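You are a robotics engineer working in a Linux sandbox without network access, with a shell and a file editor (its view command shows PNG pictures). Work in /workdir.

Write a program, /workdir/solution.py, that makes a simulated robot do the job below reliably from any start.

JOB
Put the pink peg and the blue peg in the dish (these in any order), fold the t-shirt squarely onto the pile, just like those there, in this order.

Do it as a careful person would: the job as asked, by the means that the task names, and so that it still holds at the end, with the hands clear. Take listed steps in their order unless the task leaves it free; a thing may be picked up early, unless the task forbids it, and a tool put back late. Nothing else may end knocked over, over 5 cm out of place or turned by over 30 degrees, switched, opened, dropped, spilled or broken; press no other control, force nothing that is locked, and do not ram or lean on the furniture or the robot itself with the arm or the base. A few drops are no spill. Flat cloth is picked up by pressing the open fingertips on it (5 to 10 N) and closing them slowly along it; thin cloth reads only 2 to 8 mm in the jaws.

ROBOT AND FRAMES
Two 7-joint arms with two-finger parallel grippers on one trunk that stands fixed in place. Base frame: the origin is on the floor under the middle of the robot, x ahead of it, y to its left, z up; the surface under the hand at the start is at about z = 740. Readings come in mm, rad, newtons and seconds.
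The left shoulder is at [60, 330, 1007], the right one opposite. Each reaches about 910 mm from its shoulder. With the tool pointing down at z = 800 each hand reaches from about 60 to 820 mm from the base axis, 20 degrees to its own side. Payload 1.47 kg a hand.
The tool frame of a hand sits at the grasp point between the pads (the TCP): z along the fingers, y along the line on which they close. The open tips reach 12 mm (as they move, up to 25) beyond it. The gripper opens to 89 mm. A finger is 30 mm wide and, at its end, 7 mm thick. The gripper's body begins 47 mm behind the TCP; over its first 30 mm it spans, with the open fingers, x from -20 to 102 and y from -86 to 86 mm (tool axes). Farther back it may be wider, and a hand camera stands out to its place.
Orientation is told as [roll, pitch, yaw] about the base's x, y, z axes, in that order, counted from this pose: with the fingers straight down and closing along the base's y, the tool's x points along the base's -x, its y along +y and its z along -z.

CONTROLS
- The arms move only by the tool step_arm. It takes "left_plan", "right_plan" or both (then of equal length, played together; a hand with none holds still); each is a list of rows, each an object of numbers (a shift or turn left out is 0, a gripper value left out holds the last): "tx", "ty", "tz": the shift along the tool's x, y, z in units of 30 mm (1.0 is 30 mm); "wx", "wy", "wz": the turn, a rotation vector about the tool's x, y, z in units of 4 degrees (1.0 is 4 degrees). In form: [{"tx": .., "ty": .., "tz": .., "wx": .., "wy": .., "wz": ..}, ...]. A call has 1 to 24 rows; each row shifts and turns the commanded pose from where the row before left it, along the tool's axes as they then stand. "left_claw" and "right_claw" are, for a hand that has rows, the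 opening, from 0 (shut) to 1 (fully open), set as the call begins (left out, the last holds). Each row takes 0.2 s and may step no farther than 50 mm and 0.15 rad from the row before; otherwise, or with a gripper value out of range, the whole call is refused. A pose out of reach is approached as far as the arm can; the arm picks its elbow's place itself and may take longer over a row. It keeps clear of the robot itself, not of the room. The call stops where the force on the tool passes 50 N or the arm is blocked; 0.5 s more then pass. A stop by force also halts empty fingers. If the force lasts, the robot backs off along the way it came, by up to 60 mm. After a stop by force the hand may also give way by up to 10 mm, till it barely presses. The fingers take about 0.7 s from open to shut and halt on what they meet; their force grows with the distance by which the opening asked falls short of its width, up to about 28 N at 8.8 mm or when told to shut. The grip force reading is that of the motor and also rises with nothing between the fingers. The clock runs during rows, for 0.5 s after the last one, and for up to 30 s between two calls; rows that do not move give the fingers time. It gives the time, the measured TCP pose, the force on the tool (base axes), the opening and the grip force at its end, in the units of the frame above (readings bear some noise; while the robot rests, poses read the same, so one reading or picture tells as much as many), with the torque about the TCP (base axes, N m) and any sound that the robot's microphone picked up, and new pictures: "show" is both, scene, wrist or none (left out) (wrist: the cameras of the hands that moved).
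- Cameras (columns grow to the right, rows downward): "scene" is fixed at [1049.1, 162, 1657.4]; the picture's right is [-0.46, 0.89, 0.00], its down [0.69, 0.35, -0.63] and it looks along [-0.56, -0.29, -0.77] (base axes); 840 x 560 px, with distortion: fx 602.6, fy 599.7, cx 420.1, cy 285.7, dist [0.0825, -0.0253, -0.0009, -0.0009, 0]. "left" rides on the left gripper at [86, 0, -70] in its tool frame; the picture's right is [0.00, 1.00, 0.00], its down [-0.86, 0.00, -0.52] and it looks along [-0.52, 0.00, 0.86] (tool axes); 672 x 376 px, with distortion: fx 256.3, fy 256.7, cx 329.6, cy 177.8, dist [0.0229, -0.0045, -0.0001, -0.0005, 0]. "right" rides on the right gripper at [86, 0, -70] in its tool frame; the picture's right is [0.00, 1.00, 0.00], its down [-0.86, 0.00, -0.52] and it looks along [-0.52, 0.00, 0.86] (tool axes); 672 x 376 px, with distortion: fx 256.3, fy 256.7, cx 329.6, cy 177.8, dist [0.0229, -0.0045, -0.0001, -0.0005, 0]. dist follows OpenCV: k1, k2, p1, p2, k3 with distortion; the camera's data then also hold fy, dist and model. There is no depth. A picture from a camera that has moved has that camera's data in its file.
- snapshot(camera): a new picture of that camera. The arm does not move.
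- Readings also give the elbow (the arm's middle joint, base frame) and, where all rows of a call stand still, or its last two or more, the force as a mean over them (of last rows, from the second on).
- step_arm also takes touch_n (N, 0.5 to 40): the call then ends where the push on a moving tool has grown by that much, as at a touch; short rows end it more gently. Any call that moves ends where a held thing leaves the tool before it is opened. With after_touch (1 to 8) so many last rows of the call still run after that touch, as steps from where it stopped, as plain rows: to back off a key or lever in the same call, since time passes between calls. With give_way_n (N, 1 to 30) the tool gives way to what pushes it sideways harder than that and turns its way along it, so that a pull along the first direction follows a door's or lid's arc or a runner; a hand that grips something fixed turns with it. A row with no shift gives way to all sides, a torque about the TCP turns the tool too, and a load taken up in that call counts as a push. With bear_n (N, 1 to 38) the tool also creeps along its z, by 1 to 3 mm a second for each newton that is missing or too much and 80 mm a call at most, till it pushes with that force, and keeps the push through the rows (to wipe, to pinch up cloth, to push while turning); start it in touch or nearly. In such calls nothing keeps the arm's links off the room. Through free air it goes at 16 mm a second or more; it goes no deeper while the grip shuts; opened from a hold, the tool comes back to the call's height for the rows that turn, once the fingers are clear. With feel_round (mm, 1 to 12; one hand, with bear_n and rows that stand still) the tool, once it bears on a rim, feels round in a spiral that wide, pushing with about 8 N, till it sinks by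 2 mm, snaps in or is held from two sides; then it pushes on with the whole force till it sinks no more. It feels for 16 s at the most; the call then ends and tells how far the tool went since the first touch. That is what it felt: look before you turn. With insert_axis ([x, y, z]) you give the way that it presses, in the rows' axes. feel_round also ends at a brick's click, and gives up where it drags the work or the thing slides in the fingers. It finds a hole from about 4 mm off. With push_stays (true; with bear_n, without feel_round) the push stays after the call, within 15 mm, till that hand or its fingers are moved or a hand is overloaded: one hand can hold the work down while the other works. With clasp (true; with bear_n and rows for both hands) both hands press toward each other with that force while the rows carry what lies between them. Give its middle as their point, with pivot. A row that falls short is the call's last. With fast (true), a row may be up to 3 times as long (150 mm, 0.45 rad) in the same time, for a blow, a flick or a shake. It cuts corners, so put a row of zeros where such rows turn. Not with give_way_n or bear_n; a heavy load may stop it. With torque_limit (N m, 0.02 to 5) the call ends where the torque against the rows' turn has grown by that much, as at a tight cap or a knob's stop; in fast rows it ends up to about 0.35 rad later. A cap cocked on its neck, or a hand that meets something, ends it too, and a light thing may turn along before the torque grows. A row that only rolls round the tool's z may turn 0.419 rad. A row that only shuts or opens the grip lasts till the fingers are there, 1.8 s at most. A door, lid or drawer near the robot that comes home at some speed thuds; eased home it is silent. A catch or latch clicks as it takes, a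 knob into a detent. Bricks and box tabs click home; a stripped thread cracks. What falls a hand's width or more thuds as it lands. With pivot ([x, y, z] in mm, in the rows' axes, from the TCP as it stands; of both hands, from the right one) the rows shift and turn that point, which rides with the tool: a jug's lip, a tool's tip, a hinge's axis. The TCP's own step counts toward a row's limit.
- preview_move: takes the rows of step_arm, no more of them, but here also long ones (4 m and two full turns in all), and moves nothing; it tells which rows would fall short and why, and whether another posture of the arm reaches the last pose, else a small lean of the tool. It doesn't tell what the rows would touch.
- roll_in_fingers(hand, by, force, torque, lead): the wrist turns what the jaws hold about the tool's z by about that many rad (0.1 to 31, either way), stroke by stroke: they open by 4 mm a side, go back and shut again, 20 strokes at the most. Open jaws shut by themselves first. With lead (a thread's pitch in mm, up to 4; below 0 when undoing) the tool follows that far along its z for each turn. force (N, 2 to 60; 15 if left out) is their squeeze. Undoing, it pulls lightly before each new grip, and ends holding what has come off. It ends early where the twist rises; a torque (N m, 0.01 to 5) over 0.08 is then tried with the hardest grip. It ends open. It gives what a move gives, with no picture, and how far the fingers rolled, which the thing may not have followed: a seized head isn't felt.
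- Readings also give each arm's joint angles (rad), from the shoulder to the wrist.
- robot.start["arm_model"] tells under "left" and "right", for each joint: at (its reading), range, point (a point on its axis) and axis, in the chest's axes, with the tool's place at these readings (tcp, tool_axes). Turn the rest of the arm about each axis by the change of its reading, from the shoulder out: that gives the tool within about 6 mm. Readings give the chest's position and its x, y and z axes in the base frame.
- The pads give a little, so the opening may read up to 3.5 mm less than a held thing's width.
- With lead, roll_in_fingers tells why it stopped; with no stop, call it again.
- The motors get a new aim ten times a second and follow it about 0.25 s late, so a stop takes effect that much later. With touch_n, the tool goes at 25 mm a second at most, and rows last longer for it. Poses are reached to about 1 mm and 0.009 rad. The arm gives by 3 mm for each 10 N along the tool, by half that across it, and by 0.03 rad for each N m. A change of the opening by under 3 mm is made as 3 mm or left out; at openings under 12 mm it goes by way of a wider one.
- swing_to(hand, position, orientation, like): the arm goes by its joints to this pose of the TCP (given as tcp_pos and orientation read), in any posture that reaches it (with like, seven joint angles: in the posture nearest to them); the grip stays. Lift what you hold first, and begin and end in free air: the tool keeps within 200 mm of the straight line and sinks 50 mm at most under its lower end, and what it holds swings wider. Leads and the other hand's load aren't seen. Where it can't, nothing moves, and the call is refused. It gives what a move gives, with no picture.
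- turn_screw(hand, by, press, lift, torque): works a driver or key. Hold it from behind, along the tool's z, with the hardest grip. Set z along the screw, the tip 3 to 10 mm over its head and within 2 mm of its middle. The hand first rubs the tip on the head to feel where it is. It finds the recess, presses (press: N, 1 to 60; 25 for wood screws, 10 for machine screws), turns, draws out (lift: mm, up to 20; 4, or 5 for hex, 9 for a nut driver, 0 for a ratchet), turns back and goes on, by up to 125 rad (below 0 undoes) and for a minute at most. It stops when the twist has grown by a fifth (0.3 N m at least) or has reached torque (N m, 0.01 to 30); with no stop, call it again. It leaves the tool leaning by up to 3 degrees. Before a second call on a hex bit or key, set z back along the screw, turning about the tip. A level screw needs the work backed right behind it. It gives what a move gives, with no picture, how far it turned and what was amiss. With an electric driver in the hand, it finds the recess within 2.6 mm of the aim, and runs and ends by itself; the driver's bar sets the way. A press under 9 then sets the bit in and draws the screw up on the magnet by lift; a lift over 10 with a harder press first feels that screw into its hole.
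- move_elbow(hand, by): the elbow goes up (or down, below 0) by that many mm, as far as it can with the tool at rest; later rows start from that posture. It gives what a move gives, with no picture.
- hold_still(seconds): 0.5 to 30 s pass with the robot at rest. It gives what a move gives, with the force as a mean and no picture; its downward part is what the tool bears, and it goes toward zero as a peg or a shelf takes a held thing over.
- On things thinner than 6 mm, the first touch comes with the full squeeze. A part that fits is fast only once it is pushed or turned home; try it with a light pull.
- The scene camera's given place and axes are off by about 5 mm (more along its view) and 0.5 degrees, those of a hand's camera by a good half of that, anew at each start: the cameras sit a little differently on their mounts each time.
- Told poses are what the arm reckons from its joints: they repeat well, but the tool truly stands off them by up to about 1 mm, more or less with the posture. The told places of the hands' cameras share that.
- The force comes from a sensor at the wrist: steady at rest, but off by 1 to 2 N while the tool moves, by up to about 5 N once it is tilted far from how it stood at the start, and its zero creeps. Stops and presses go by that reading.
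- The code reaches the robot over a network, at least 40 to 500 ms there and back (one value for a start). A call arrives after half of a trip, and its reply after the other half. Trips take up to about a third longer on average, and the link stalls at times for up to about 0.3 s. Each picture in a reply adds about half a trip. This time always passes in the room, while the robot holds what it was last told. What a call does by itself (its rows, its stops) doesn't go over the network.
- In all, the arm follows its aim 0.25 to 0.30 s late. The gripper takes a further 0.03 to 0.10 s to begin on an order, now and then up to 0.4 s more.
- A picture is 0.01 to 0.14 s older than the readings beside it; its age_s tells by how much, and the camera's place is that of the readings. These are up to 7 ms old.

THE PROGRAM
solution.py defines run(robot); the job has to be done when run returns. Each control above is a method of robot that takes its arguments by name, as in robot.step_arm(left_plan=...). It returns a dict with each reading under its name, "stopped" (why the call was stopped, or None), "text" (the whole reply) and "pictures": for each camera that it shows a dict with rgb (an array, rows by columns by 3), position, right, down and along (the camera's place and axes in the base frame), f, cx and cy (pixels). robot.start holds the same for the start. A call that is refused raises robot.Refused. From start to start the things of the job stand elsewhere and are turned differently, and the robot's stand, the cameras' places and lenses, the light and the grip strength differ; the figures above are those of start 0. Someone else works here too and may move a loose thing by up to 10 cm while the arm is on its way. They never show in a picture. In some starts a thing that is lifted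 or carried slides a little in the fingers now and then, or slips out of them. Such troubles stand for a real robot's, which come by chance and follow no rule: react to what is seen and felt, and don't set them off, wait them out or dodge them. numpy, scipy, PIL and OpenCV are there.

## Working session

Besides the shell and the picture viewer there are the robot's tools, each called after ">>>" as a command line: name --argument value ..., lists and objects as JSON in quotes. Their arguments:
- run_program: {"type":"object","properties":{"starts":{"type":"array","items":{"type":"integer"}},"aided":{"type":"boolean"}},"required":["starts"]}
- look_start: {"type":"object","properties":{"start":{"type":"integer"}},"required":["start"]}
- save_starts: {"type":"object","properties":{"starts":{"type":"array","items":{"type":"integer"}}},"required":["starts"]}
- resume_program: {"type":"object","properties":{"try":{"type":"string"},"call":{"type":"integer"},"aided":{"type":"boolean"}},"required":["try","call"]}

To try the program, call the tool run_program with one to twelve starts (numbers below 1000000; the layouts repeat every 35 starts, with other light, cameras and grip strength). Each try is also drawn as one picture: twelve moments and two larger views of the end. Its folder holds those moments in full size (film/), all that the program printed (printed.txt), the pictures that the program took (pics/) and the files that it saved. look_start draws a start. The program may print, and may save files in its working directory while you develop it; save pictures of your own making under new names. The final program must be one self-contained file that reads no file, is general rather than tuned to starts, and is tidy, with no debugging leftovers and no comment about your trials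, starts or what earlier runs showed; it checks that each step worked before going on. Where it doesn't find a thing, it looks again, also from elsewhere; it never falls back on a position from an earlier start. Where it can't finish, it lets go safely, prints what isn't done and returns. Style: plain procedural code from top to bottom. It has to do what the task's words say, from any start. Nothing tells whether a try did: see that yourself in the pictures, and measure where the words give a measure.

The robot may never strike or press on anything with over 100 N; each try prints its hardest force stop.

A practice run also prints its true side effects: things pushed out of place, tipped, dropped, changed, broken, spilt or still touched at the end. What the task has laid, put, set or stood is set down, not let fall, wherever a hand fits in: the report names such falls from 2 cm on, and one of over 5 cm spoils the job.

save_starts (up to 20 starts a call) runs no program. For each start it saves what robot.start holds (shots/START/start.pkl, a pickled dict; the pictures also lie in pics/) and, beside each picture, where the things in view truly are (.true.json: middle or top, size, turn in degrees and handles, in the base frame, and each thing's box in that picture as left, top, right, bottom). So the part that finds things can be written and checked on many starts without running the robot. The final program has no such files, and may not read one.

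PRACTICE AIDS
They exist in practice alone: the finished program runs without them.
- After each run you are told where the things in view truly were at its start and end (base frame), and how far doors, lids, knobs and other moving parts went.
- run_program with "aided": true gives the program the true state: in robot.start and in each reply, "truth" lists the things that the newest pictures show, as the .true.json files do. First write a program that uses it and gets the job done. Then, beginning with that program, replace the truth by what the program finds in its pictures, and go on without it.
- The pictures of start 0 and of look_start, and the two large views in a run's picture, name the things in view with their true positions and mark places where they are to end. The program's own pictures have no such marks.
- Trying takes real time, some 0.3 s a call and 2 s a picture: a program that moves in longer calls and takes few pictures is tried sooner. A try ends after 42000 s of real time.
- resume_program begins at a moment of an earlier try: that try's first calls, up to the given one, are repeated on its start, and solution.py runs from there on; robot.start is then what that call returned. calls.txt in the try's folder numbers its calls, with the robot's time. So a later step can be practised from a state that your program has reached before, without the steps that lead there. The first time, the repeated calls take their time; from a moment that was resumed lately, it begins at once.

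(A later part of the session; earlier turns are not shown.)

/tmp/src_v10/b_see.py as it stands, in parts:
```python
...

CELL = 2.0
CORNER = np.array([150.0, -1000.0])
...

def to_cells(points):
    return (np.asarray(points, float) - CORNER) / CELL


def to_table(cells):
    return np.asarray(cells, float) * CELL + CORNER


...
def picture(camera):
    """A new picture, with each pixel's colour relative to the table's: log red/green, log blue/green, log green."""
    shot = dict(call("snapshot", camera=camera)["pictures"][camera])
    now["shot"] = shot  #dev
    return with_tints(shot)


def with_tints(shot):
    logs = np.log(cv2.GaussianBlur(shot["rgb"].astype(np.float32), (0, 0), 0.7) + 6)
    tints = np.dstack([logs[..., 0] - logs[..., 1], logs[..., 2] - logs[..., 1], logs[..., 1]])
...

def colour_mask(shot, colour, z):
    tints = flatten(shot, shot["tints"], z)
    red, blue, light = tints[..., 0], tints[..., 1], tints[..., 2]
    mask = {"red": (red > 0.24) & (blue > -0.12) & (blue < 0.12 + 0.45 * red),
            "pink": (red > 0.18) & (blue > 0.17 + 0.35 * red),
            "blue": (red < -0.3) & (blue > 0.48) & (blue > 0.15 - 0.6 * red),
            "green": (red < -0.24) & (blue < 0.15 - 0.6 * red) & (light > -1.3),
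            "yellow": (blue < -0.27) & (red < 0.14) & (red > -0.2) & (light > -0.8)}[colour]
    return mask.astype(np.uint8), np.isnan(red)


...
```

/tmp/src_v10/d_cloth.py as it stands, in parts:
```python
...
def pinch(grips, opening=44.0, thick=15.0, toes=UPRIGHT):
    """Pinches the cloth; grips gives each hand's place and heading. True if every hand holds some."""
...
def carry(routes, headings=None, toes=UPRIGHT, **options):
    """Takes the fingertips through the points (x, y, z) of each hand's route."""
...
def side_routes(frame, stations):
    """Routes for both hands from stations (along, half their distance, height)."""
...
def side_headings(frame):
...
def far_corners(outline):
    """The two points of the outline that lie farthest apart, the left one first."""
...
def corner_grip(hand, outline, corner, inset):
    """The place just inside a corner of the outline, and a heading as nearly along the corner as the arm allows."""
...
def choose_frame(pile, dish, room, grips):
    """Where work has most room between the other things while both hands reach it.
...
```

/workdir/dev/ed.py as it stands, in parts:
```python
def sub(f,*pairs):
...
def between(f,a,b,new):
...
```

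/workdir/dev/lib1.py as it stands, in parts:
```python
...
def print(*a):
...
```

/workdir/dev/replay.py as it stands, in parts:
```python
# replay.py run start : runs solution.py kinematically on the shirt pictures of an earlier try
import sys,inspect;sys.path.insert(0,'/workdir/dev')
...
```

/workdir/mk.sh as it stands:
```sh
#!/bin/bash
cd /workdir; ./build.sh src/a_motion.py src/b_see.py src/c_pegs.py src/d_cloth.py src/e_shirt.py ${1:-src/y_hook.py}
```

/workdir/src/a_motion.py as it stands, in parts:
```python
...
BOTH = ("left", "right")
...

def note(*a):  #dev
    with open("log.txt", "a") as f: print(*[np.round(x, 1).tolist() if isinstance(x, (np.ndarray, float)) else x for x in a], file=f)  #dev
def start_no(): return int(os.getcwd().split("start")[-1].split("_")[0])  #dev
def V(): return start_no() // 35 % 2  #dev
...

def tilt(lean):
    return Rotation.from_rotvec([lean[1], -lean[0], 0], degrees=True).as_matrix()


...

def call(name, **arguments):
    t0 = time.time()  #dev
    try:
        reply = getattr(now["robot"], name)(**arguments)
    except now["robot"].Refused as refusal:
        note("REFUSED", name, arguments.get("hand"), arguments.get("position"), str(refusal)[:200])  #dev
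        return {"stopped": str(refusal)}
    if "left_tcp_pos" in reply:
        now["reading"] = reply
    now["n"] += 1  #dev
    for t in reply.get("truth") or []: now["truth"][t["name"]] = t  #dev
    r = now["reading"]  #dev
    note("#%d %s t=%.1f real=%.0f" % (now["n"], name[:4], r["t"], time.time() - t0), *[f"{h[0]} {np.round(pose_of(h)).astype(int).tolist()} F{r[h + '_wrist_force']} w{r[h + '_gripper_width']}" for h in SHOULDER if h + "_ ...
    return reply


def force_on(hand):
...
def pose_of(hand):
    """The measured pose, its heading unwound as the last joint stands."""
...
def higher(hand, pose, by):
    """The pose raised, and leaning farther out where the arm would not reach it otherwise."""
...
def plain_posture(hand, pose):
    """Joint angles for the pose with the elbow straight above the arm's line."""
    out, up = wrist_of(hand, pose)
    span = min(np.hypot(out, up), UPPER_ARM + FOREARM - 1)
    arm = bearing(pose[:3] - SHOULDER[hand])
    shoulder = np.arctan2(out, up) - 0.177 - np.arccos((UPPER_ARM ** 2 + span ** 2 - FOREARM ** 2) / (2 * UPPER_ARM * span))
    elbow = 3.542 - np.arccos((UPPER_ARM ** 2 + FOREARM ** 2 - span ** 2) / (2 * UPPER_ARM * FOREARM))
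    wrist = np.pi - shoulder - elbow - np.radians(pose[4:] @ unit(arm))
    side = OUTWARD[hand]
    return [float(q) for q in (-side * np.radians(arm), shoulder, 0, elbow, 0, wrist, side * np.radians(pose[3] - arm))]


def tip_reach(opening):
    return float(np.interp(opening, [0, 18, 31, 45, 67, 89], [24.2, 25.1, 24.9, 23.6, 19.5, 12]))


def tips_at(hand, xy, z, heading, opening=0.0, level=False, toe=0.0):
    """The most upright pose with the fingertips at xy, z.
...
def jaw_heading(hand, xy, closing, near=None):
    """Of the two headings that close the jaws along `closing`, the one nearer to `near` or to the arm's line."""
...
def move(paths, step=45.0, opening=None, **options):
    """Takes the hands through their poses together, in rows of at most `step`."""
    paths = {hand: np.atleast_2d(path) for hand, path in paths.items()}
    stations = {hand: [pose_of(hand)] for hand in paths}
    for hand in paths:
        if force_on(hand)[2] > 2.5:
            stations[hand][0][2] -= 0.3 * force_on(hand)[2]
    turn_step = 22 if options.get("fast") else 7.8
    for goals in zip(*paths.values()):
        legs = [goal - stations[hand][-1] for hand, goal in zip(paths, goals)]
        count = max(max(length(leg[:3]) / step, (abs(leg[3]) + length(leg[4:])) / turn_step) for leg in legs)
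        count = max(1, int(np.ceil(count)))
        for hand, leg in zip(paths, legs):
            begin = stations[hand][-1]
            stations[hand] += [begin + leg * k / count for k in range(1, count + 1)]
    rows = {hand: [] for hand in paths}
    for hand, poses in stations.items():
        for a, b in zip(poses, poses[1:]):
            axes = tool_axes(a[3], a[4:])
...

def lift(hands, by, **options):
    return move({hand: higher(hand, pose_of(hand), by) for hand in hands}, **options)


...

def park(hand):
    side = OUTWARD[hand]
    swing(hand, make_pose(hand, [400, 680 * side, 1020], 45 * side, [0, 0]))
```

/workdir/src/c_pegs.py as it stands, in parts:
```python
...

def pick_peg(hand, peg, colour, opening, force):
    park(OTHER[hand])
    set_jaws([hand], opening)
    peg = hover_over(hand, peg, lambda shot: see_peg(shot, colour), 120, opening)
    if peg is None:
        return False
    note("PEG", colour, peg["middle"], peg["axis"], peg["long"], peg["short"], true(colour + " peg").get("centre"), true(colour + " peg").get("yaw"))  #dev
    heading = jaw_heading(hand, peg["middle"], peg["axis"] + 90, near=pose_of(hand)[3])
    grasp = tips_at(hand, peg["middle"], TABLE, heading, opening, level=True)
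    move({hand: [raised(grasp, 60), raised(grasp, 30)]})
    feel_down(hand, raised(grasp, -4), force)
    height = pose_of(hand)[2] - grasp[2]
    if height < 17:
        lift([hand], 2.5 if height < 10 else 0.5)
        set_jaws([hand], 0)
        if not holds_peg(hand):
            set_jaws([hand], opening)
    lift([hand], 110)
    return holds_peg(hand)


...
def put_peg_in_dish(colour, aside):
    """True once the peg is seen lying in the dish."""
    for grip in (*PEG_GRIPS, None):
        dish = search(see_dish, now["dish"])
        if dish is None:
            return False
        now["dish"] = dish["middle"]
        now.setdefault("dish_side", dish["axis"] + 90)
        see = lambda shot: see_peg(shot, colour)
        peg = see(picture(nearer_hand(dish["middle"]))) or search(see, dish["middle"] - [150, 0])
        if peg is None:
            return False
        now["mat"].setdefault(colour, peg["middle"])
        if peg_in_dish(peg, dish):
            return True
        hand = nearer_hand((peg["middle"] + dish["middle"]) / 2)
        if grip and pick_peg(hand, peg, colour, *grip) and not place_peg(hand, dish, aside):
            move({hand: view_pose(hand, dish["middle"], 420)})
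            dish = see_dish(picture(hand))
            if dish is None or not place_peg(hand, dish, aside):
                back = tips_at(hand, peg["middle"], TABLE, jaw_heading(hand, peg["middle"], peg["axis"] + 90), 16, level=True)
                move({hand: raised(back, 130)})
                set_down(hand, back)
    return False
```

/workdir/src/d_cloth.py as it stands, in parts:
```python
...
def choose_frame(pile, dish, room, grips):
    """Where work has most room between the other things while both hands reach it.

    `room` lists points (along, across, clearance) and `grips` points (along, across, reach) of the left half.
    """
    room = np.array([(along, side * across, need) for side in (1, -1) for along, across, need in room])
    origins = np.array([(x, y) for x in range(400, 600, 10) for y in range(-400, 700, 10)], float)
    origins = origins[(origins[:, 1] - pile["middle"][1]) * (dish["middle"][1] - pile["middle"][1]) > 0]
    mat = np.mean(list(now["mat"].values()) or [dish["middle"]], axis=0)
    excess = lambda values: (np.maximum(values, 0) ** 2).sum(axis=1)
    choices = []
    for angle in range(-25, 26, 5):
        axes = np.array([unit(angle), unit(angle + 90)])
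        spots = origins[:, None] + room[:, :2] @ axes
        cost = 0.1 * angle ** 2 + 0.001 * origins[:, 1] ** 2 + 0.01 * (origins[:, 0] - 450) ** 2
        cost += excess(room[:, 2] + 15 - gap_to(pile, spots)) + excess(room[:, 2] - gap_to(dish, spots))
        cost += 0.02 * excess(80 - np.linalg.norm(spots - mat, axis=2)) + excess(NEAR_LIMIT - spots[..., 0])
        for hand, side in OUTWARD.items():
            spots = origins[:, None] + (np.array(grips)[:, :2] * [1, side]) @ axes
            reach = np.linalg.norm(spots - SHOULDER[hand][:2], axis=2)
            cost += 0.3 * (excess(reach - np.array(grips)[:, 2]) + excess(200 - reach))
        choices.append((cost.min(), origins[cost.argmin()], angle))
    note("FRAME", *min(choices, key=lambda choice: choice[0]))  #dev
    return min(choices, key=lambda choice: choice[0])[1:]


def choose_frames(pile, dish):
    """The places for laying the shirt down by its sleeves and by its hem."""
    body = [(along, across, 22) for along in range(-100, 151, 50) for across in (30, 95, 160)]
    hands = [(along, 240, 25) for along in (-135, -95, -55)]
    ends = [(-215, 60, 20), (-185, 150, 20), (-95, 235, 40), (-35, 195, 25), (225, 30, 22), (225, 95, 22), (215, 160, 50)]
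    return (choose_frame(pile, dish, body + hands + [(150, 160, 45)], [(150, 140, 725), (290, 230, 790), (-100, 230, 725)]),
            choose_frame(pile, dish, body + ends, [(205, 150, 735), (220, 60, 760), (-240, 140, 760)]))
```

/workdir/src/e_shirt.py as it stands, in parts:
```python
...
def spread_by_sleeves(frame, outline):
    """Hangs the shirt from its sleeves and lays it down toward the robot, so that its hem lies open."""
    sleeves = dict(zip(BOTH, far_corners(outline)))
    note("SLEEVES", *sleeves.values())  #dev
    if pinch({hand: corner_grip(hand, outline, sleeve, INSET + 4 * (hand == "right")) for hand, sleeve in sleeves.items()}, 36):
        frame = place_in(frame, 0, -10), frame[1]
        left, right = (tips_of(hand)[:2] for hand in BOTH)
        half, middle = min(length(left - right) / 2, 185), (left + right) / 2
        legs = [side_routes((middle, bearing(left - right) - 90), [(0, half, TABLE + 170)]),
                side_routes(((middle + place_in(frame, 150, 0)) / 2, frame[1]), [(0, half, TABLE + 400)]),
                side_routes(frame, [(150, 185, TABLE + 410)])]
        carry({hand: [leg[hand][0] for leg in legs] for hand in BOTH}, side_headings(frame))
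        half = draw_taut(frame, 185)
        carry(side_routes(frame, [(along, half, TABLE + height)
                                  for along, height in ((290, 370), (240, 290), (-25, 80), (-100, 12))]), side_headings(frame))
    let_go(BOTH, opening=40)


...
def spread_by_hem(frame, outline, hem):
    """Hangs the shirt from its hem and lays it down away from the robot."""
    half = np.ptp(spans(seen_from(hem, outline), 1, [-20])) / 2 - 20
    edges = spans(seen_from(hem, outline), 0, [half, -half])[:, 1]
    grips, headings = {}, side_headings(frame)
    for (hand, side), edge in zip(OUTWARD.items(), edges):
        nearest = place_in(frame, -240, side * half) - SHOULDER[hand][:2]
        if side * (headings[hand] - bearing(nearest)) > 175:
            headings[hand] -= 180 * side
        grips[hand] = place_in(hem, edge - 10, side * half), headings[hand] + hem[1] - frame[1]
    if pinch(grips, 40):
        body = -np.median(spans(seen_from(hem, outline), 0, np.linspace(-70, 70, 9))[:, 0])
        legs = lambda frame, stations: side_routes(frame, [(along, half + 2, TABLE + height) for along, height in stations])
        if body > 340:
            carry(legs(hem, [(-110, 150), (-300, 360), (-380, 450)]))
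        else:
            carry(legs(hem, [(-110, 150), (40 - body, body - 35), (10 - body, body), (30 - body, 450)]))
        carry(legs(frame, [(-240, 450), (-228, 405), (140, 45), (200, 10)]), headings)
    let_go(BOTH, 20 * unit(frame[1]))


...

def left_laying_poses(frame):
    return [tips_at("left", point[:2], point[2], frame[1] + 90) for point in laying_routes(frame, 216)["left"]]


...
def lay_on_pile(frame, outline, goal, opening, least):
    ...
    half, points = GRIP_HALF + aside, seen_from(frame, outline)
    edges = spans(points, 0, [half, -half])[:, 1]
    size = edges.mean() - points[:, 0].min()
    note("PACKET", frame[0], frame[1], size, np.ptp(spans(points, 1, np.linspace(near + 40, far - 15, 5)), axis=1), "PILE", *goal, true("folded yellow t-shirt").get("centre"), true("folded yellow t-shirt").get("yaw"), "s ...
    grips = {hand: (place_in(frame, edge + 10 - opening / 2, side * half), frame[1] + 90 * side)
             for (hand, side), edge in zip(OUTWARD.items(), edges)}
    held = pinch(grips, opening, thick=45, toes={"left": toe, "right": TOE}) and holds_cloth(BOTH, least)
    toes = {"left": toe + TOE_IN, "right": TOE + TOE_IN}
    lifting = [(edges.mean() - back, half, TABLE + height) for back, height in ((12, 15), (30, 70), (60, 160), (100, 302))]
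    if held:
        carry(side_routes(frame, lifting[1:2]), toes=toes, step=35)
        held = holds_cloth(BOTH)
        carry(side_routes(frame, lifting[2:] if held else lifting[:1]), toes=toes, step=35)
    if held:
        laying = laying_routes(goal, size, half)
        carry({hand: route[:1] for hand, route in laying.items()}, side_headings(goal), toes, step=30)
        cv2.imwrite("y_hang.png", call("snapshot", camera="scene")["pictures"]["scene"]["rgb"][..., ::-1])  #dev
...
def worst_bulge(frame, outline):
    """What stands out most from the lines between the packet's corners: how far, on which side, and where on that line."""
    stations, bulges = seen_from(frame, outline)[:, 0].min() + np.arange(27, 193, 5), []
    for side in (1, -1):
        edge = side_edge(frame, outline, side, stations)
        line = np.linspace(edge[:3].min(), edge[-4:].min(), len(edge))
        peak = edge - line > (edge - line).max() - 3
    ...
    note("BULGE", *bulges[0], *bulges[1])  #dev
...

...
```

>>> resume_program --try "020_start1105" --call 206 --aided true

```text
start 1105: the program ran to its end; ended at 376 s after 16 calls; force stops 0; side effects: none; picture: runs/026_start1105/film.png
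truly, at the start (base frame, mm): pink peg middle [398.0, 335.0, 754.0], turned 83.0 degrees; line dish top [579.0, 305.0, 744.0], turned -94.0 degrees; blue peg middle [329.0, 344.0, 754.0], turned 83.0 degrees; red t-shirt middle [735.0, -440.0, 772.0], its own corners (two of the hem, then the upper outer ends) [[661.0, -469.0, 741.0], [728.0, -439.0, 741.0], [813.0, -518.0, 741.0], [659.0, -384.0, 741.0]], the middle of its top edge [822.0, -435.0, 745.0], 21% lying open; wooden mat middle [364.0, 340.0, 743.0], turned 83.0 degrees; folded yellow t-shirt middle [430.0, -371.0, 771.0], turned -117.0 degrees; dish middle [579.0, 305.0, 760.0], turned -94.0 degrees; folded blue t-shirt middle [439.0, -368.0, 750.0], turned -120.0 degrees
truly, at the end (base frame, mm): pink peg middle [564.0, 310.0, 752.0], turned 86.0 degrees; line dish top [579.0, 305.0, 744.0], turned -94.0 degrees; blue peg middle [594.0, 306.0, 752.0], turned 87.0 degrees; red t-shirt middle [412.0, -361.0, 797.0], its own corners (two of the hem, then the upper outer ends) [[475.0, -375.0, 788.0], [429.0, -461.0, 795.0], [398.0, -399.0, 786.0], [457.0, -324.0, 793.0]], the middle of its top edge [525.0, -418.0, 783.0], 28% lying open; folded yellow t-shirt middle [430.0, -371.0, 771.0], turned -117.0 degrees; folded blue t-shirt middle [439.0, -368.0, 750.0], turned -120.0 degrees; wooden mat middle [364.0, 340.0, 743.0], turned 83.0 degrees
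True
```

```bash
cd /workdir; cat runs/026_start1105/log.txt | grep -v -E "swin|snap|LOOK"| cut -c1-200; rm -f viz/a.jpg; python dev/cmp.py 020_1105 026_1105
```

```text
END [-123.0, -112.2] [118.5, 89.0] [-90, -93, -98, -102, -106, -112, -104, -83] [87, 88, 88, 88, 87, 87, 89, 89] 824.0 [430.0, -371.0, 771.0] -117.0
BULGE 1.5 1 [453.7, -284.9] 27.3 -1 [406.3, -454.9]
#3 step t=350.1 real=2 r [372, -521, 843, -27, 13, 27] F[-1.1, -0.4, -1.7] w0.0  
#4 step t=355.7 real=45 r [405, -459, 809, -27, 13, 27] F[-1.1, -0.5, -1.3] w0.0  
#5 step t=357.7 real=21 r [384, -500, 938, -27, 13, 26] F[-1.2, -0.2, -1.9] w0.0  
#7 step t=360.7 real=3 r [362, -370, 1140, 0, 31, 0] F[-1.2, -0.9, -1.2] w88.8  
END [-123.0, -98.9] [118.5, 89.9] [-89, -91, -97, -97, -89, -93, -92, -82] [87, 89, 88, 88, 87, 88, 89, 89] 824.0 [430.0, -371.0, 771.0] -117.0
BULGE 2.2 1 [452.1, -284.1] 12.4 -1 [384.6, -444.3]
#10 step t=364.4 real=2 r [357, -497, 843, -27, 13, 27] F[-1.3, 0.1, -1.2] w0.0  
#11 step t=368.6 real=29 r [383, -448, 808, -27, 13, 27] F[-1.5, -0.9, -1.5] w0.0  
#12 step t=370.6 real=16 r [362, -488, 938, -27, 13, 27] F[-1.1, -0.1, -1.5] w0.0  
#14 step t=373.5 real=2 r [362, -370, 1140, 0, 31, 0] F[-1.0, -1.0, -1.2] w88.8  
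END [-123.0, -95.2] [118.5, 89.9] [-89, -91, -92, -89, -88, -94, -90, -82] [87, 89, 88, 88, 87, 88, 89, 89] 824.0 [430.0, -371.0, 771.0] -117.0
BULGE 2.2 1 [452.1, -284.1] 10.6 -1 [413.2, -457.9]
```

View /workdir/viz/a.jpg

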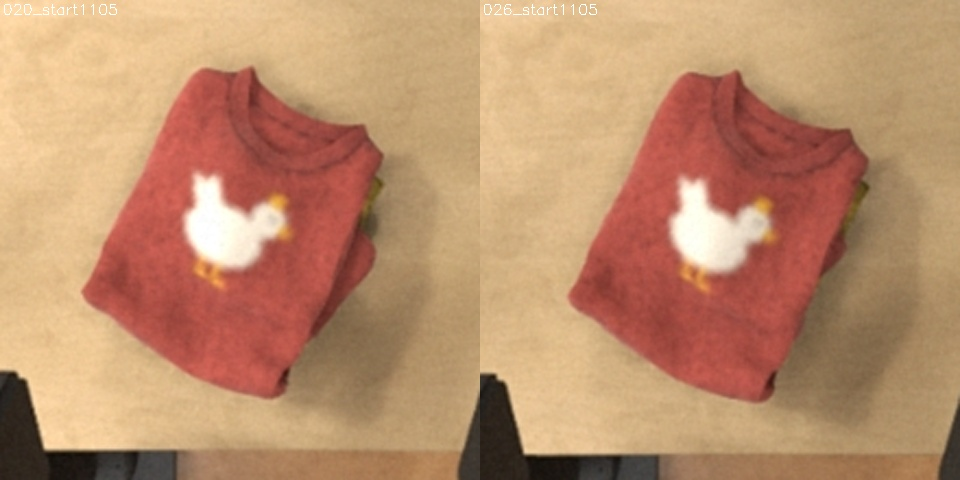

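```bash
cd /workdir
cat > /tmp/e13.py <<'EOF'
from ed import *
sub('d_cloth.py',('''    origins = origins[(origins[:, 1] - pile["middle"][1]) * (dish["middle"][1] - pile["middle"][1]) > 0]
''','''    beyond_pile = (origins[:, 1] - pile["middle"][1]) * (dish["middle"][1] - pile["middle"][1]) <= 0
'''),('''        cost = 0.1 * angle ** 2 + 0.001''','''        cost = 1e7 * beyond_pile + 0.1 * angle ** 2 + 0.001'''))
EOF
PYTHONPATH=dev python /tmp/e13.py
cat > final.sh <<'EOF'
#!/bin/bash
cd /workdir; python - <<'PY'
import re
s='\n\n'.join(''.join(l for l in open('src/'+f) if not l.rstrip().endswith('#dev')).strip('\n')+'\n' for f in ('a_motion.py','b_see.py','c_pegs.py','d_cloth.py','e_shirt.py'))
s=re.sub(r'\n{4,}','\n\n\n',s)
open('solution.py','w').write(s)
PY
python -m py_compile solution.py && wc -l solution.py
EOF
chmod +x final.sh; ./final.sh; python -m pyflakes solution.py 2>&1 | head; python - <<'EOF'
import ast,re
s=open('/workdir/solution.py').read(); t=ast.parse(s)
names=[n.name for n in t.body if isinstance(n,ast.FunctionDef)]+[x.id for n in t.body if isinstance(n,ast.Assign) for tt in n.targets for x in ast.walk(tt) if isinstance(x,ast.Name)]
print('unused',[n for n in names if len(re.findall(r'\b'+n+r'\b',s))<2])
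print('dups',[n for n in set(names) if names.count(n)>1])
for f in [n for n in t.body if isinstance(n,ast.FunctionDef)]:
    st={x.id for x in ast.walk(f) if isinstance(x,ast.Name) and isinstance(x.ctx,ast.Store)}|{a.arg for x in ast.walk(f) if isinstance(x,ast.arguments) for a in x.args}
    ld={x.id for x in ast.walk(f) if isinstance(x,ast.Name) and isinstance(x.ctx,ast.Load)}
    if st-ld-{'_'}: print(f.name,'unused locals',st-ld)
    if st&set(names): print(f.name,'shadows',st&set(names))
print([ (i+1,len(l)) for i,l in enumerate(s.split('\n')) if len(l)>120])
print(re.findall(r'now\[?\.?[a-z]*\(?"(\w+)"',s).__len__(), set(re.findall(r'now\["(\w+)"\]',s)))
EOF
sed -n 1,45p solution.py
```

```text
1088 solution.py
python3.13: No module named pyflakes
unused ['to_cells', 'run']
dups []
[(139, 124), (487, 126), (678, 122), (679, 124), (716, 128), (726, 127), (756, 124), (976, 123), (996, 123)]
14 {'reading', 'robot', 'mat', 'dish_side', 'dish'}
"""Puts both pegs in the dish, then spreads the t-shirt, folds it and lays it on the pile.

Lengths are in mm and angles in degrees, in the base frame. A pose is the vector
[x, y, z, heading, lean_x, lean_y]: the TCP, the direction in which the hand's camera
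stands out, and how far the fingers lean away from straight down.
"""
import cv2
import numpy as np
from scipy import stats
from scipy.spatial.transform import Rotation

TABLE = 740.0
SHOULDER = {"left": np.array([60.0, 330.0, 1007.0]), "right": np.array([60.0, -330.0, 1007.0])}
OUTWARD = {"left": 1, "right": -1}
OTHER = {"left": "right", "right": "left"}
TOOL_DOWN = np.diag([-1.0, 1.0, -1.0])
UPPER_ARM, FOREARM = 297.7, 351.2
WRIST_REACH = 624.0
FULL_OPENING = 89.0
CLEAR = TABLE + 165
BOTH = ("left", "right")

PEG_GRIPS = [(35, 3), (35, 3), (26, 5), (26, 8), (35, 3)]  # opening and push; narrow ones fit beside the other peg
PACKET_GRIPS = [(44, 3.6), (52, 3.6), (52, 0.8)]  # opening, and the least reading that counts as all layers
NEAR_LIMIT = 265.0                      # no cloth is laid nearer to the robot
BODY_HALF = 160.0                       # half the width of the spread shirt's body
INSET = 9.0                             # how far inside its tip a sleeve is pinched
PILE_LENGTH, PILE_WIDTH, PILE_TOP = 229.0, 189.0, TABLE + 42
CREASE, HEM_CREASE = 89.0, 70.0         # the side creases' distance from the middle line
FOLD_AT = 237.0                         # the cross fold's distance from the collar
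GRIP_HALF, TOE = 46.0, 11.0             # half the hands' distance on the packet, and their lean toward each other
TOE_IN = 6.0                            # their further lean, which keeps the hanging flaps shut
UPRIGHT = {"left": 0.0, "right": 0.0}

now = {}


# ---------------------------------------------------------------- geometry

def wrap(angle):
    return (angle + 180) % 360 - 180


def bearing(v):
    return float(np.degrees(np.arctan2(v[1], v[0])))
```

```bash
cd /workdir; cat > /tmp/e14.py <<'EOF'
from ed import *
between('b_see.py','def to_cells(','def to_table(','')
between('a_motion.py','TABLE = 740.0','\n\ndef note(','''BOTH = ("left", "right")
OTHER = {"left": "right", "right": "left"}
OUTWARD = {"left": 1, "right": -1}
UPRIGHT = {"left": 0.0, "right": 0.0}
SHOULDER = {"left": np.array([60.0, 330.0, 1007.0]), "right": np.array([60.0, -330.0, 1007.0])}
UPPER_ARM, FOREARM, WRIST_REACH = 297.7, 351.2, 624.0
TOOL_DOWN = np.diag([-1.0, 1.0, -1.0])
FULL_OPENING = 89.0

TABLE = 740.0
CLEAR = TABLE + 165                     # a hand passes over everything on the table at this height
NEAR_LIMIT = 265.0                      # no cloth is laid nearer to the robot
CELL, CORNER, MAP_SIZE = 2.0, np.array([150.0, -1000.0]), (450, 1100)  # the grid of the table's maps

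PILE_LENGTH, PILE_WIDTH, PILE_TOP = 229.0, 189.0, TABLE + 42
BODY_HALF = 160.0                       # half the width of the spread shirt's body
INSET = 9.0                             # how far inside its tip a sleeve is pinched
CREASE, HEM_CREASE = 89.0, 70.0         # the side creases' distance from the middle line
FOLD_AT = 237.0                         # the cross fold's distance from the collar
GRIP_HALF, TOE = 46.0, 11.0             # half the hands' distance on the packet, and their lean toward each other
TOE_IN = 6.0                            # their further lean, which keeps the hanging flaps shut

PEG_GRIPS = [(35, 3), (35, 3), (26, 5), (26, 8), (35, 3)]  # opening and push; narrow ones fit beside the other peg
PACKET_GRIPS = [(44, 3.6), (52, 3.6), (52, 0.8)]           # opening, and the least thickness to be held

now = {}                                # the robot, its latest readings, and where the dish and the pegs were seen
''')
between('b_see.py','CELL = 2.0','def to_table(','')
sub('a_motion.py',('''    elbow = 3.542 - np.arccos((UPPER_ARM ** 2 + FOREARM ** 2 - span ** 2) / (2 * UPPER_ARM * FOREARM))
''','''    elbow = 3.542 - corner_angle(UPPER_ARM, FOREARM, span)
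'''),('''np.arctan2(out, up) - 0.177 - np.arccos((UPPER_ARM ** 2 + span ** 2 - FOREARM ** 2) / (2 * UPPER_ARM * span))''','np.arctan2(out, up) - 0.177 - corner_angle(UPPER_ARM, span, FOREARM)'),
('def tilt(lean):','''def corner_angle(a, b, opposite):
    """A triangle's angle between its sides a and b, in rad."""
    return np.arccos((a ** 2 + b ** 2 - opposite ** 2) / (2 * a * b))


def tilt(lean):'''),
('''def call(name, **arguments):
''','''def call(name, **arguments):
    """Calls one of the robot's controls and keeps its readings. A refusal counts as a stop."""
'''),
('''def tip_reach(opening):
''','''def tip_reach(opening):
    """How far the fingertips stand out beyond the TCP."""
'''),
('"""Takes the hands through their poses together, in rows of at most `step`."""','"""Takes the hands through their poses together, in rows of at most `step`. True if they arrive."""'),
('''    turn_step = 22 if options.get("fast") else 7.8
''',''),('/ turn_step)','/ 7.8)'),
('''def lift(hands, by, **options):
    return move({hand: higher(hand, pose_of(hand), by) for hand in hands}, **options)''','''def lift(hands, by):
    move({hand: higher(hand, pose_of(hand), by) for hand in hands})'''),
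('''            stations[hand][0][2] -= 0.3 * force_on(hand)[2]
''','''            stations[hand][0][2] -= 0.3 * force_on(hand)[2]  # rows begin at the aim, which lies below a pressing hand
'''),
('''def park(hand):
''','''def park(hand):
    """Takes a hand out to its own side, away from the other hand and its camera's view."""
'''))
sub('b_see.py',('''    """A new picture, with each pixel's colour relative to the table's: log red/green, log blue/green, log green."""
    shot = dict(call("snapshot", camera=camera)["pictures"][camera])
    now["shot"] = shot  #dev
    return with_tints(shot)


def with_tints(shot):
''','''    """A new picture, with each pixel's colour relative to the table's: log red/green, log blue/green, log green."""
    shot = dict(call("snapshot", camera=camera)["pictures"][camera])
    now["shot"] = shot  #dev
    return with_tints(shot)  #dev
def with_tints(shot):  #dev
'''),
('''def colour_mask(shot, colour, z):
''','''def colour_mask(shot, colour, z):
    """Maps of where the plane at z has that colour, and of where it is out of sight."""
'''))
sub('c_pegs.py',('''def pick_peg(hand, peg, colour, opening, force):
''','''def pick_peg(hand, peg, colour, opening, force):
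    """True if the hand ends with the peg lifted."""
'''),('''                back = tips_at(hand, peg["middle"], TABLE, jaw_heading(hand, peg["middle"], peg["axis"] + 90), 16, level=True)
''','''                heading = jaw_heading(hand, peg["middle"], peg["axis"] + 90)
                back = tips_at(hand, peg["middle"], TABLE, heading, 16, level=True)
'''))
sub('d_cloth.py',('''    return (choose_frame(pile, dish, body + hands + [(150, 160, 45)], [(150, 140, 725), (290, 230, 790), (-100, 230, 725)]),
''','''    return (choose_frame(pile, dish, body + hands, [(150, 140, 725), (290, 230, 790), (-100, 230, 725)]),
'''),('''    hands = [(along, 240, 25) for along in (-135, -95, -55)]
    ends = [(-215, 60, 20), (-185, 150, 20), (-95, 235, 40), (-35, 195, 25), (225, 30, 22), (225, 95, 22), (215, 160, 50)]
''','''    hands = [(along, 240, 25) for along in (-135, -95, -55)] + [(150, 160, 45)]
    ends = [(-215, 60, 20), (-185, 150, 20), (-95, 235, 40), (-35, 195, 25),
            (225, 30, 22), (225, 95, 22), (215, 160, 50)]
'''))
sub('e_shirt.py',('''    sleeves = dict(zip(BOTH, far_corners(outline)))
    note("SLEEVES", *sleeves.values())  #dev
    if pinch({hand: corner_grip(hand, outline, sleeve, INSET + 4 * (hand == "right")) for hand, sleeve in sleeves.items()}, 36):
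''','''    grips = {hand: corner_grip(hand, outline, sleeve, inset)
             for hand, sleeve, inset in zip(BOTH, far_corners(outline), (INSET, INSET + 4))}
    if pinch(grips, 36):
'''),('''        carry(side_routes(frame, [(along, half, TABLE + height)
                                  for along, height in ((290, 370), (240, 290), (-25, 80), (-100, 12))]), side_headings(frame))
''','''        laying = [(along, half, TABLE + height) for along, height in ((290, 370), (240, 290), (-25, 80), (-100, 12))]
        carry(side_routes(frame, laying), side_headings(frame))
'''),('''        legs = lambda frame, stations: side_routes(frame, [(along, half + 2, TABLE + height) for along, height in stations])
''','''        legs = lambda frame, stations: side_routes(frame, [(along, half + 2, TABLE + up) for along, up in stations])
'''),('''(edges.mean() - back, half, TABLE + height) for back, height in''','''(edges.mean() - back, half, TABLE + up) for back, up in'''),
('''"""What stands out most from the lines between the packet's corners: how far, on which side, and where on that line."""''','''"""What stands out most from the lines between the packet's corners: how far, its side, its place on that line."""'''),
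('''def left_laying_poses(frame):
''','''def left_laying_poses(frame):
    """The left hand's poses along its laying route."""
'''))
EOF
PYTHONPATH=dev python /tmp/e14.py && ./final.sh && awk 'length>120{print FILENAME": "FNR": "length}' solution.py; grep -n "fast\|lift(" solution.py; sed -n '/^# -* onto the pile/,$p' solution.py
```

```text
1090 solution.py
222:def lift(hands, by):
239:        lift([hand], CLEAR - pose_of(hand)[2])
432:        lift([hand], 2.5 if height < 10 else 0.5)
436:    lift([hand], 110)
457:    lift([hand], 110)
524:    lift(grips, -2)
# ---------------------------------------------------------------- onto the pile

def find_pile(hint):
    pile = search(see_pile, hint)
    return pile and (see_pile(look(pile["middle"], 400)) or pile)


def pile_frame(hint):
    """The pile's frame, or None; `along` runs away from the robot, toward the collars."""
    pile = find_pile(hint)
    return pile and (pile["middle"], wrap(2 * pile["axis"]) / 2)


def laying_routes(frame, size, half=GRIP_HALF):
    """Routes that lower a hanging packet onto the frame's far end and lay it down toward the robot."""
    return side_routes(frame, [(along - size / 2, half, PILE_TOP + height) for along, height in
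                               ((size + 25, 245), (size + 25, 200), (size - 29, 165), (74, 50), (24, 20))])


def left_laying_poses(frame):
    """The left hand's poses along its laying route."""
    return [tips_at("left", point[:2], point[2], frame[1] + 90) for point in laying_routes(frame, 216)["left"]]


def shortfall(frame):
    """How far to the left of the frame the packet would have to lie for the left hand to lay it there."""
    for aside in range(0, 200, 5):
        if all(overreach("left", pose) <= 0 for pose in left_laying_poses((place_in(frame, 0, aside), frame[1]))):
            break
    return aside


def push(hand, begin, end, z, heading, slant, opening):
    """Comes down at `begin` and pushes on to `end` with the fingertips at the height z, slanted that way."""
    way = unit(bearing(end - begin))
    fingers = tool_axes(heading, slant * way)[:, 2] * tip_reach(opening)
    first, last = (make_pose(hand, [*xy, z] - fingers, heading, slant * way) for xy in (begin, end))
    park(OTHER[hand])
    if approach(hand, first) and move({hand: raised(first, 35)}, opening=opening):
        move({hand: [first, last]}, step=8, touch_n=15)
        move({hand: [pose_of(hand) + [*(-back * way), up, 0, 0, 0] for back, up in ((30, 4), (45, 130))]}, step=30)


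def slide_pile(frame, by):
    """Slides the pile that far to the left along the table, with both fingertips against its lowest shirt."""
    side = -np.sign(by)
    touch = side * (PILE_WIDTH / 2 + 10)
    push("right", place_in(frame, 0, touch + 35 * side), place_in(frame, 0, touch + by), TABLE + 10,
         frame[1] + 90 * side, 20, FULL_OPENING)


def lay_on_pile(frame, outline, goal, opening, least):
    """Lifts the packet by its fold and lays it at the goal toward the robot, its collar up.

    False, with the packet left on the table, unless both jaws hold at least `least` mm of it.
    The more the left hand has to lean to reach the goal, the farther out and the more slanted it grips.
    """
    near, far = ends_of(frame, outline)
    frame = centred(frame, outline, near + 45, far - 35)
    slant = max(length(pose[4:]) for pose in left_laying_poses(goal))
    aside, toe = np.interp(slant, [35, 65], [0, 6]), np.interp(slant, [30, 50], [TOE, 20])
    frame, goal = ((place_in(each, 0, aside), each[1]) for each in (frame, goal))
    half, points = GRIP_HALF + aside, seen_from(frame, outline)
    edges = spans(points, 0, [half, -half])[:, 1]
    size = edges.mean() - points[:, 0].min()
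    grips = {hand: (place_in(frame, edge + 10 - opening / 2, side * half), frame[1] + 90 * side)
             for (hand, side), edge in zip(OUTWARD.items(), edges)}
    held = pinch(grips, opening, thick=45, toes={"left": toe, "right": TOE}) and holds_cloth(BOTH, least)
    toes = {"left": toe + TOE_IN, "right": TOE + TOE_IN}
    lifting = [(edges.mean() - back, half, TABLE + up) for back, up in ((12, 15), (30, 70), (60, 160), (100, 302))]
    if held:
        carry(side_routes(frame, lifting[1:2]), toes=toes, step=35)
        held = holds_cloth(BOTH)
        carry(side_routes(frame, lifting[2:] if held else lifting[:1]), toes=toes, step=35)
    if held:
        laying = laying_routes(goal, size, half)
        carry({hand: route[:1] for hand, route in laying.items()}, side_headings(goal), toes, step=30)
        carry({hand: route[1:] for hand, route in laying.items()}, side_headings(goal), toes, step=30)
    let_go(BOTH, -20 * unit(goal[1]) * held, 44)
    return held


def see_packet(frame):
    """The shirt as it lies on the pile, or None."""
    packet = see_shirt(look(frame[0], 400), PILE_TOP + 10)
    return packet


def worst_bulge(frame, outline):
    """What stands out most from the lines between the packet's corners: how far, its side, its place on that line."""
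    stations, bulges = seen_from(frame, outline)[:, 0].min() + np.arange(27, 193, 5), []
    for side in (1, -1):
        edge = side_edge(frame, outline, side, stations)
        line = np.linspace(edge[:3].min(), edge[-4:].min(), len(edge))
        peak = edge - line > (edge - line).max() - 3
        bulges.append(((edge - line).max(), side, place_in(frame, stations[peak].mean(), side * line[peak].mean())))
    return max(bulges, key=lambda bulge: bulge[0])


def tidy_packet(frame):
    """Tucks in what sticks out at the packet's sides. True if it then lies squarely on the pile."""
    for tucks_left in (3, 2, 1, 0):
        packet = see_packet(frame)
        if packet is None:
            return False
        points = seen_from(frame, packet["outline"])
        misfit = np.abs(np.array([-points.min(axis=0), points.max(axis=0)]) - [PILE_LENGTH / 2, PILE_WIDTH / 2]).max()
        bulge, side, place = worst_bulge(frame, packet["outline"])
        if bulge < 11 or misfit > 45 or not tucks_left:
            return bulge < 15 and misfit < 25
        out = side * unit(frame[1] + 90)
        push(nearer_hand(place + 130 * out), place + (bulge + 35) * out, place - 8 * out, PILE_TOP + 5, frame[1], 30, 0)


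def slide_back(frame, home):
    """True once the pile, with the packet on it, stands at `home` again."""
    for slides_left in (3, 2, 1, 0):
        astray = seen_from(frame, home[0])[1]
        if astray > -20 or not slides_left:
            return astray > -40
        slide_pile(frame, astray)
        packet = see_packet((place_in(frame, 0, astray), frame[1]))
        if packet is None:
            return False
        frame = packet["middle"], frame[1]


def put_on_pile(frame, outline, hint):
    """Gives None when done, else the step that failed. A pile out of the left hand's reach is slid nearer and back."""
    home = goal = pile_frame(hint)
    for _ in range(2):
        if goal and shortfall(goal) > 15:
            room = seen_from(goal, outline)[:, 1].min() - PILE_WIDTH / 2 - 30
            by = np.clip(room, shortfall(goal) + 10, shortfall(goal) + 60)
            slide_pile(goal, by)
            goal = pile_frame(place_in(goal, 0, by))
    if goal is None:
        return "finding the pile"
    for opening, least in PACKET_GRIPS:
        if outline is None or lay_on_pile(frame, outline, goal, opening, least):
            break
        outline = find_shirt(place_in(frame, -80, 0))
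    neat, back = tidy_packet(goal), slide_back(goal, home)
    if not neat:
        return "laying it squarely on the pile"
    return None if back else "sliding the pile back to its place"


def fold_shirt_onto_pile():
    """Gives None when done, else the step that failed."""
    dish, pile = search(see_dish, now["dish"]), find_pile((480, -400))
    if pile is None or dish is None:
        return "finding the pile and the dish"
    shirt = spread_shirt(pile, dish)
    if shirt is None:
        return "spreading it"
    for side in (-1, 1):
        shirt = fold_side(*shirt, side, (pile, dish))
        if shirt is None:
            return "folding its sides in"
    shirt = fold_in_half(*shirt)
    if shirt is None:
        return "folding it in half"
    return put_on_pile(*shirt, pile["middle"])


def put_pegs_in_dish():
    """Gives the colours of the pegs that are not in the dish."""
    asides = {"pink": 13.5, "blue": -13.5}
    done = {colour: put_peg_in_dish(colour, asides[colour]) for colour in ("pink", "blue", "pink")}
    return [colour for colour in done if not done[colour]]


def run(robot):
    now.update(robot=robot, reading=robot.start, dish=np.array([480.0, 400.0]), mat={})
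    for colour in put_pegs_in_dish():
        print(f"Not done: the {colour} peg is not in the dish.")
    failed = fold_shirt_onto_pile()
    if failed:
        print(f"Not done with the t-shirt: {failed} failed.")
    for hand in BOTH:
        park(hand)
```

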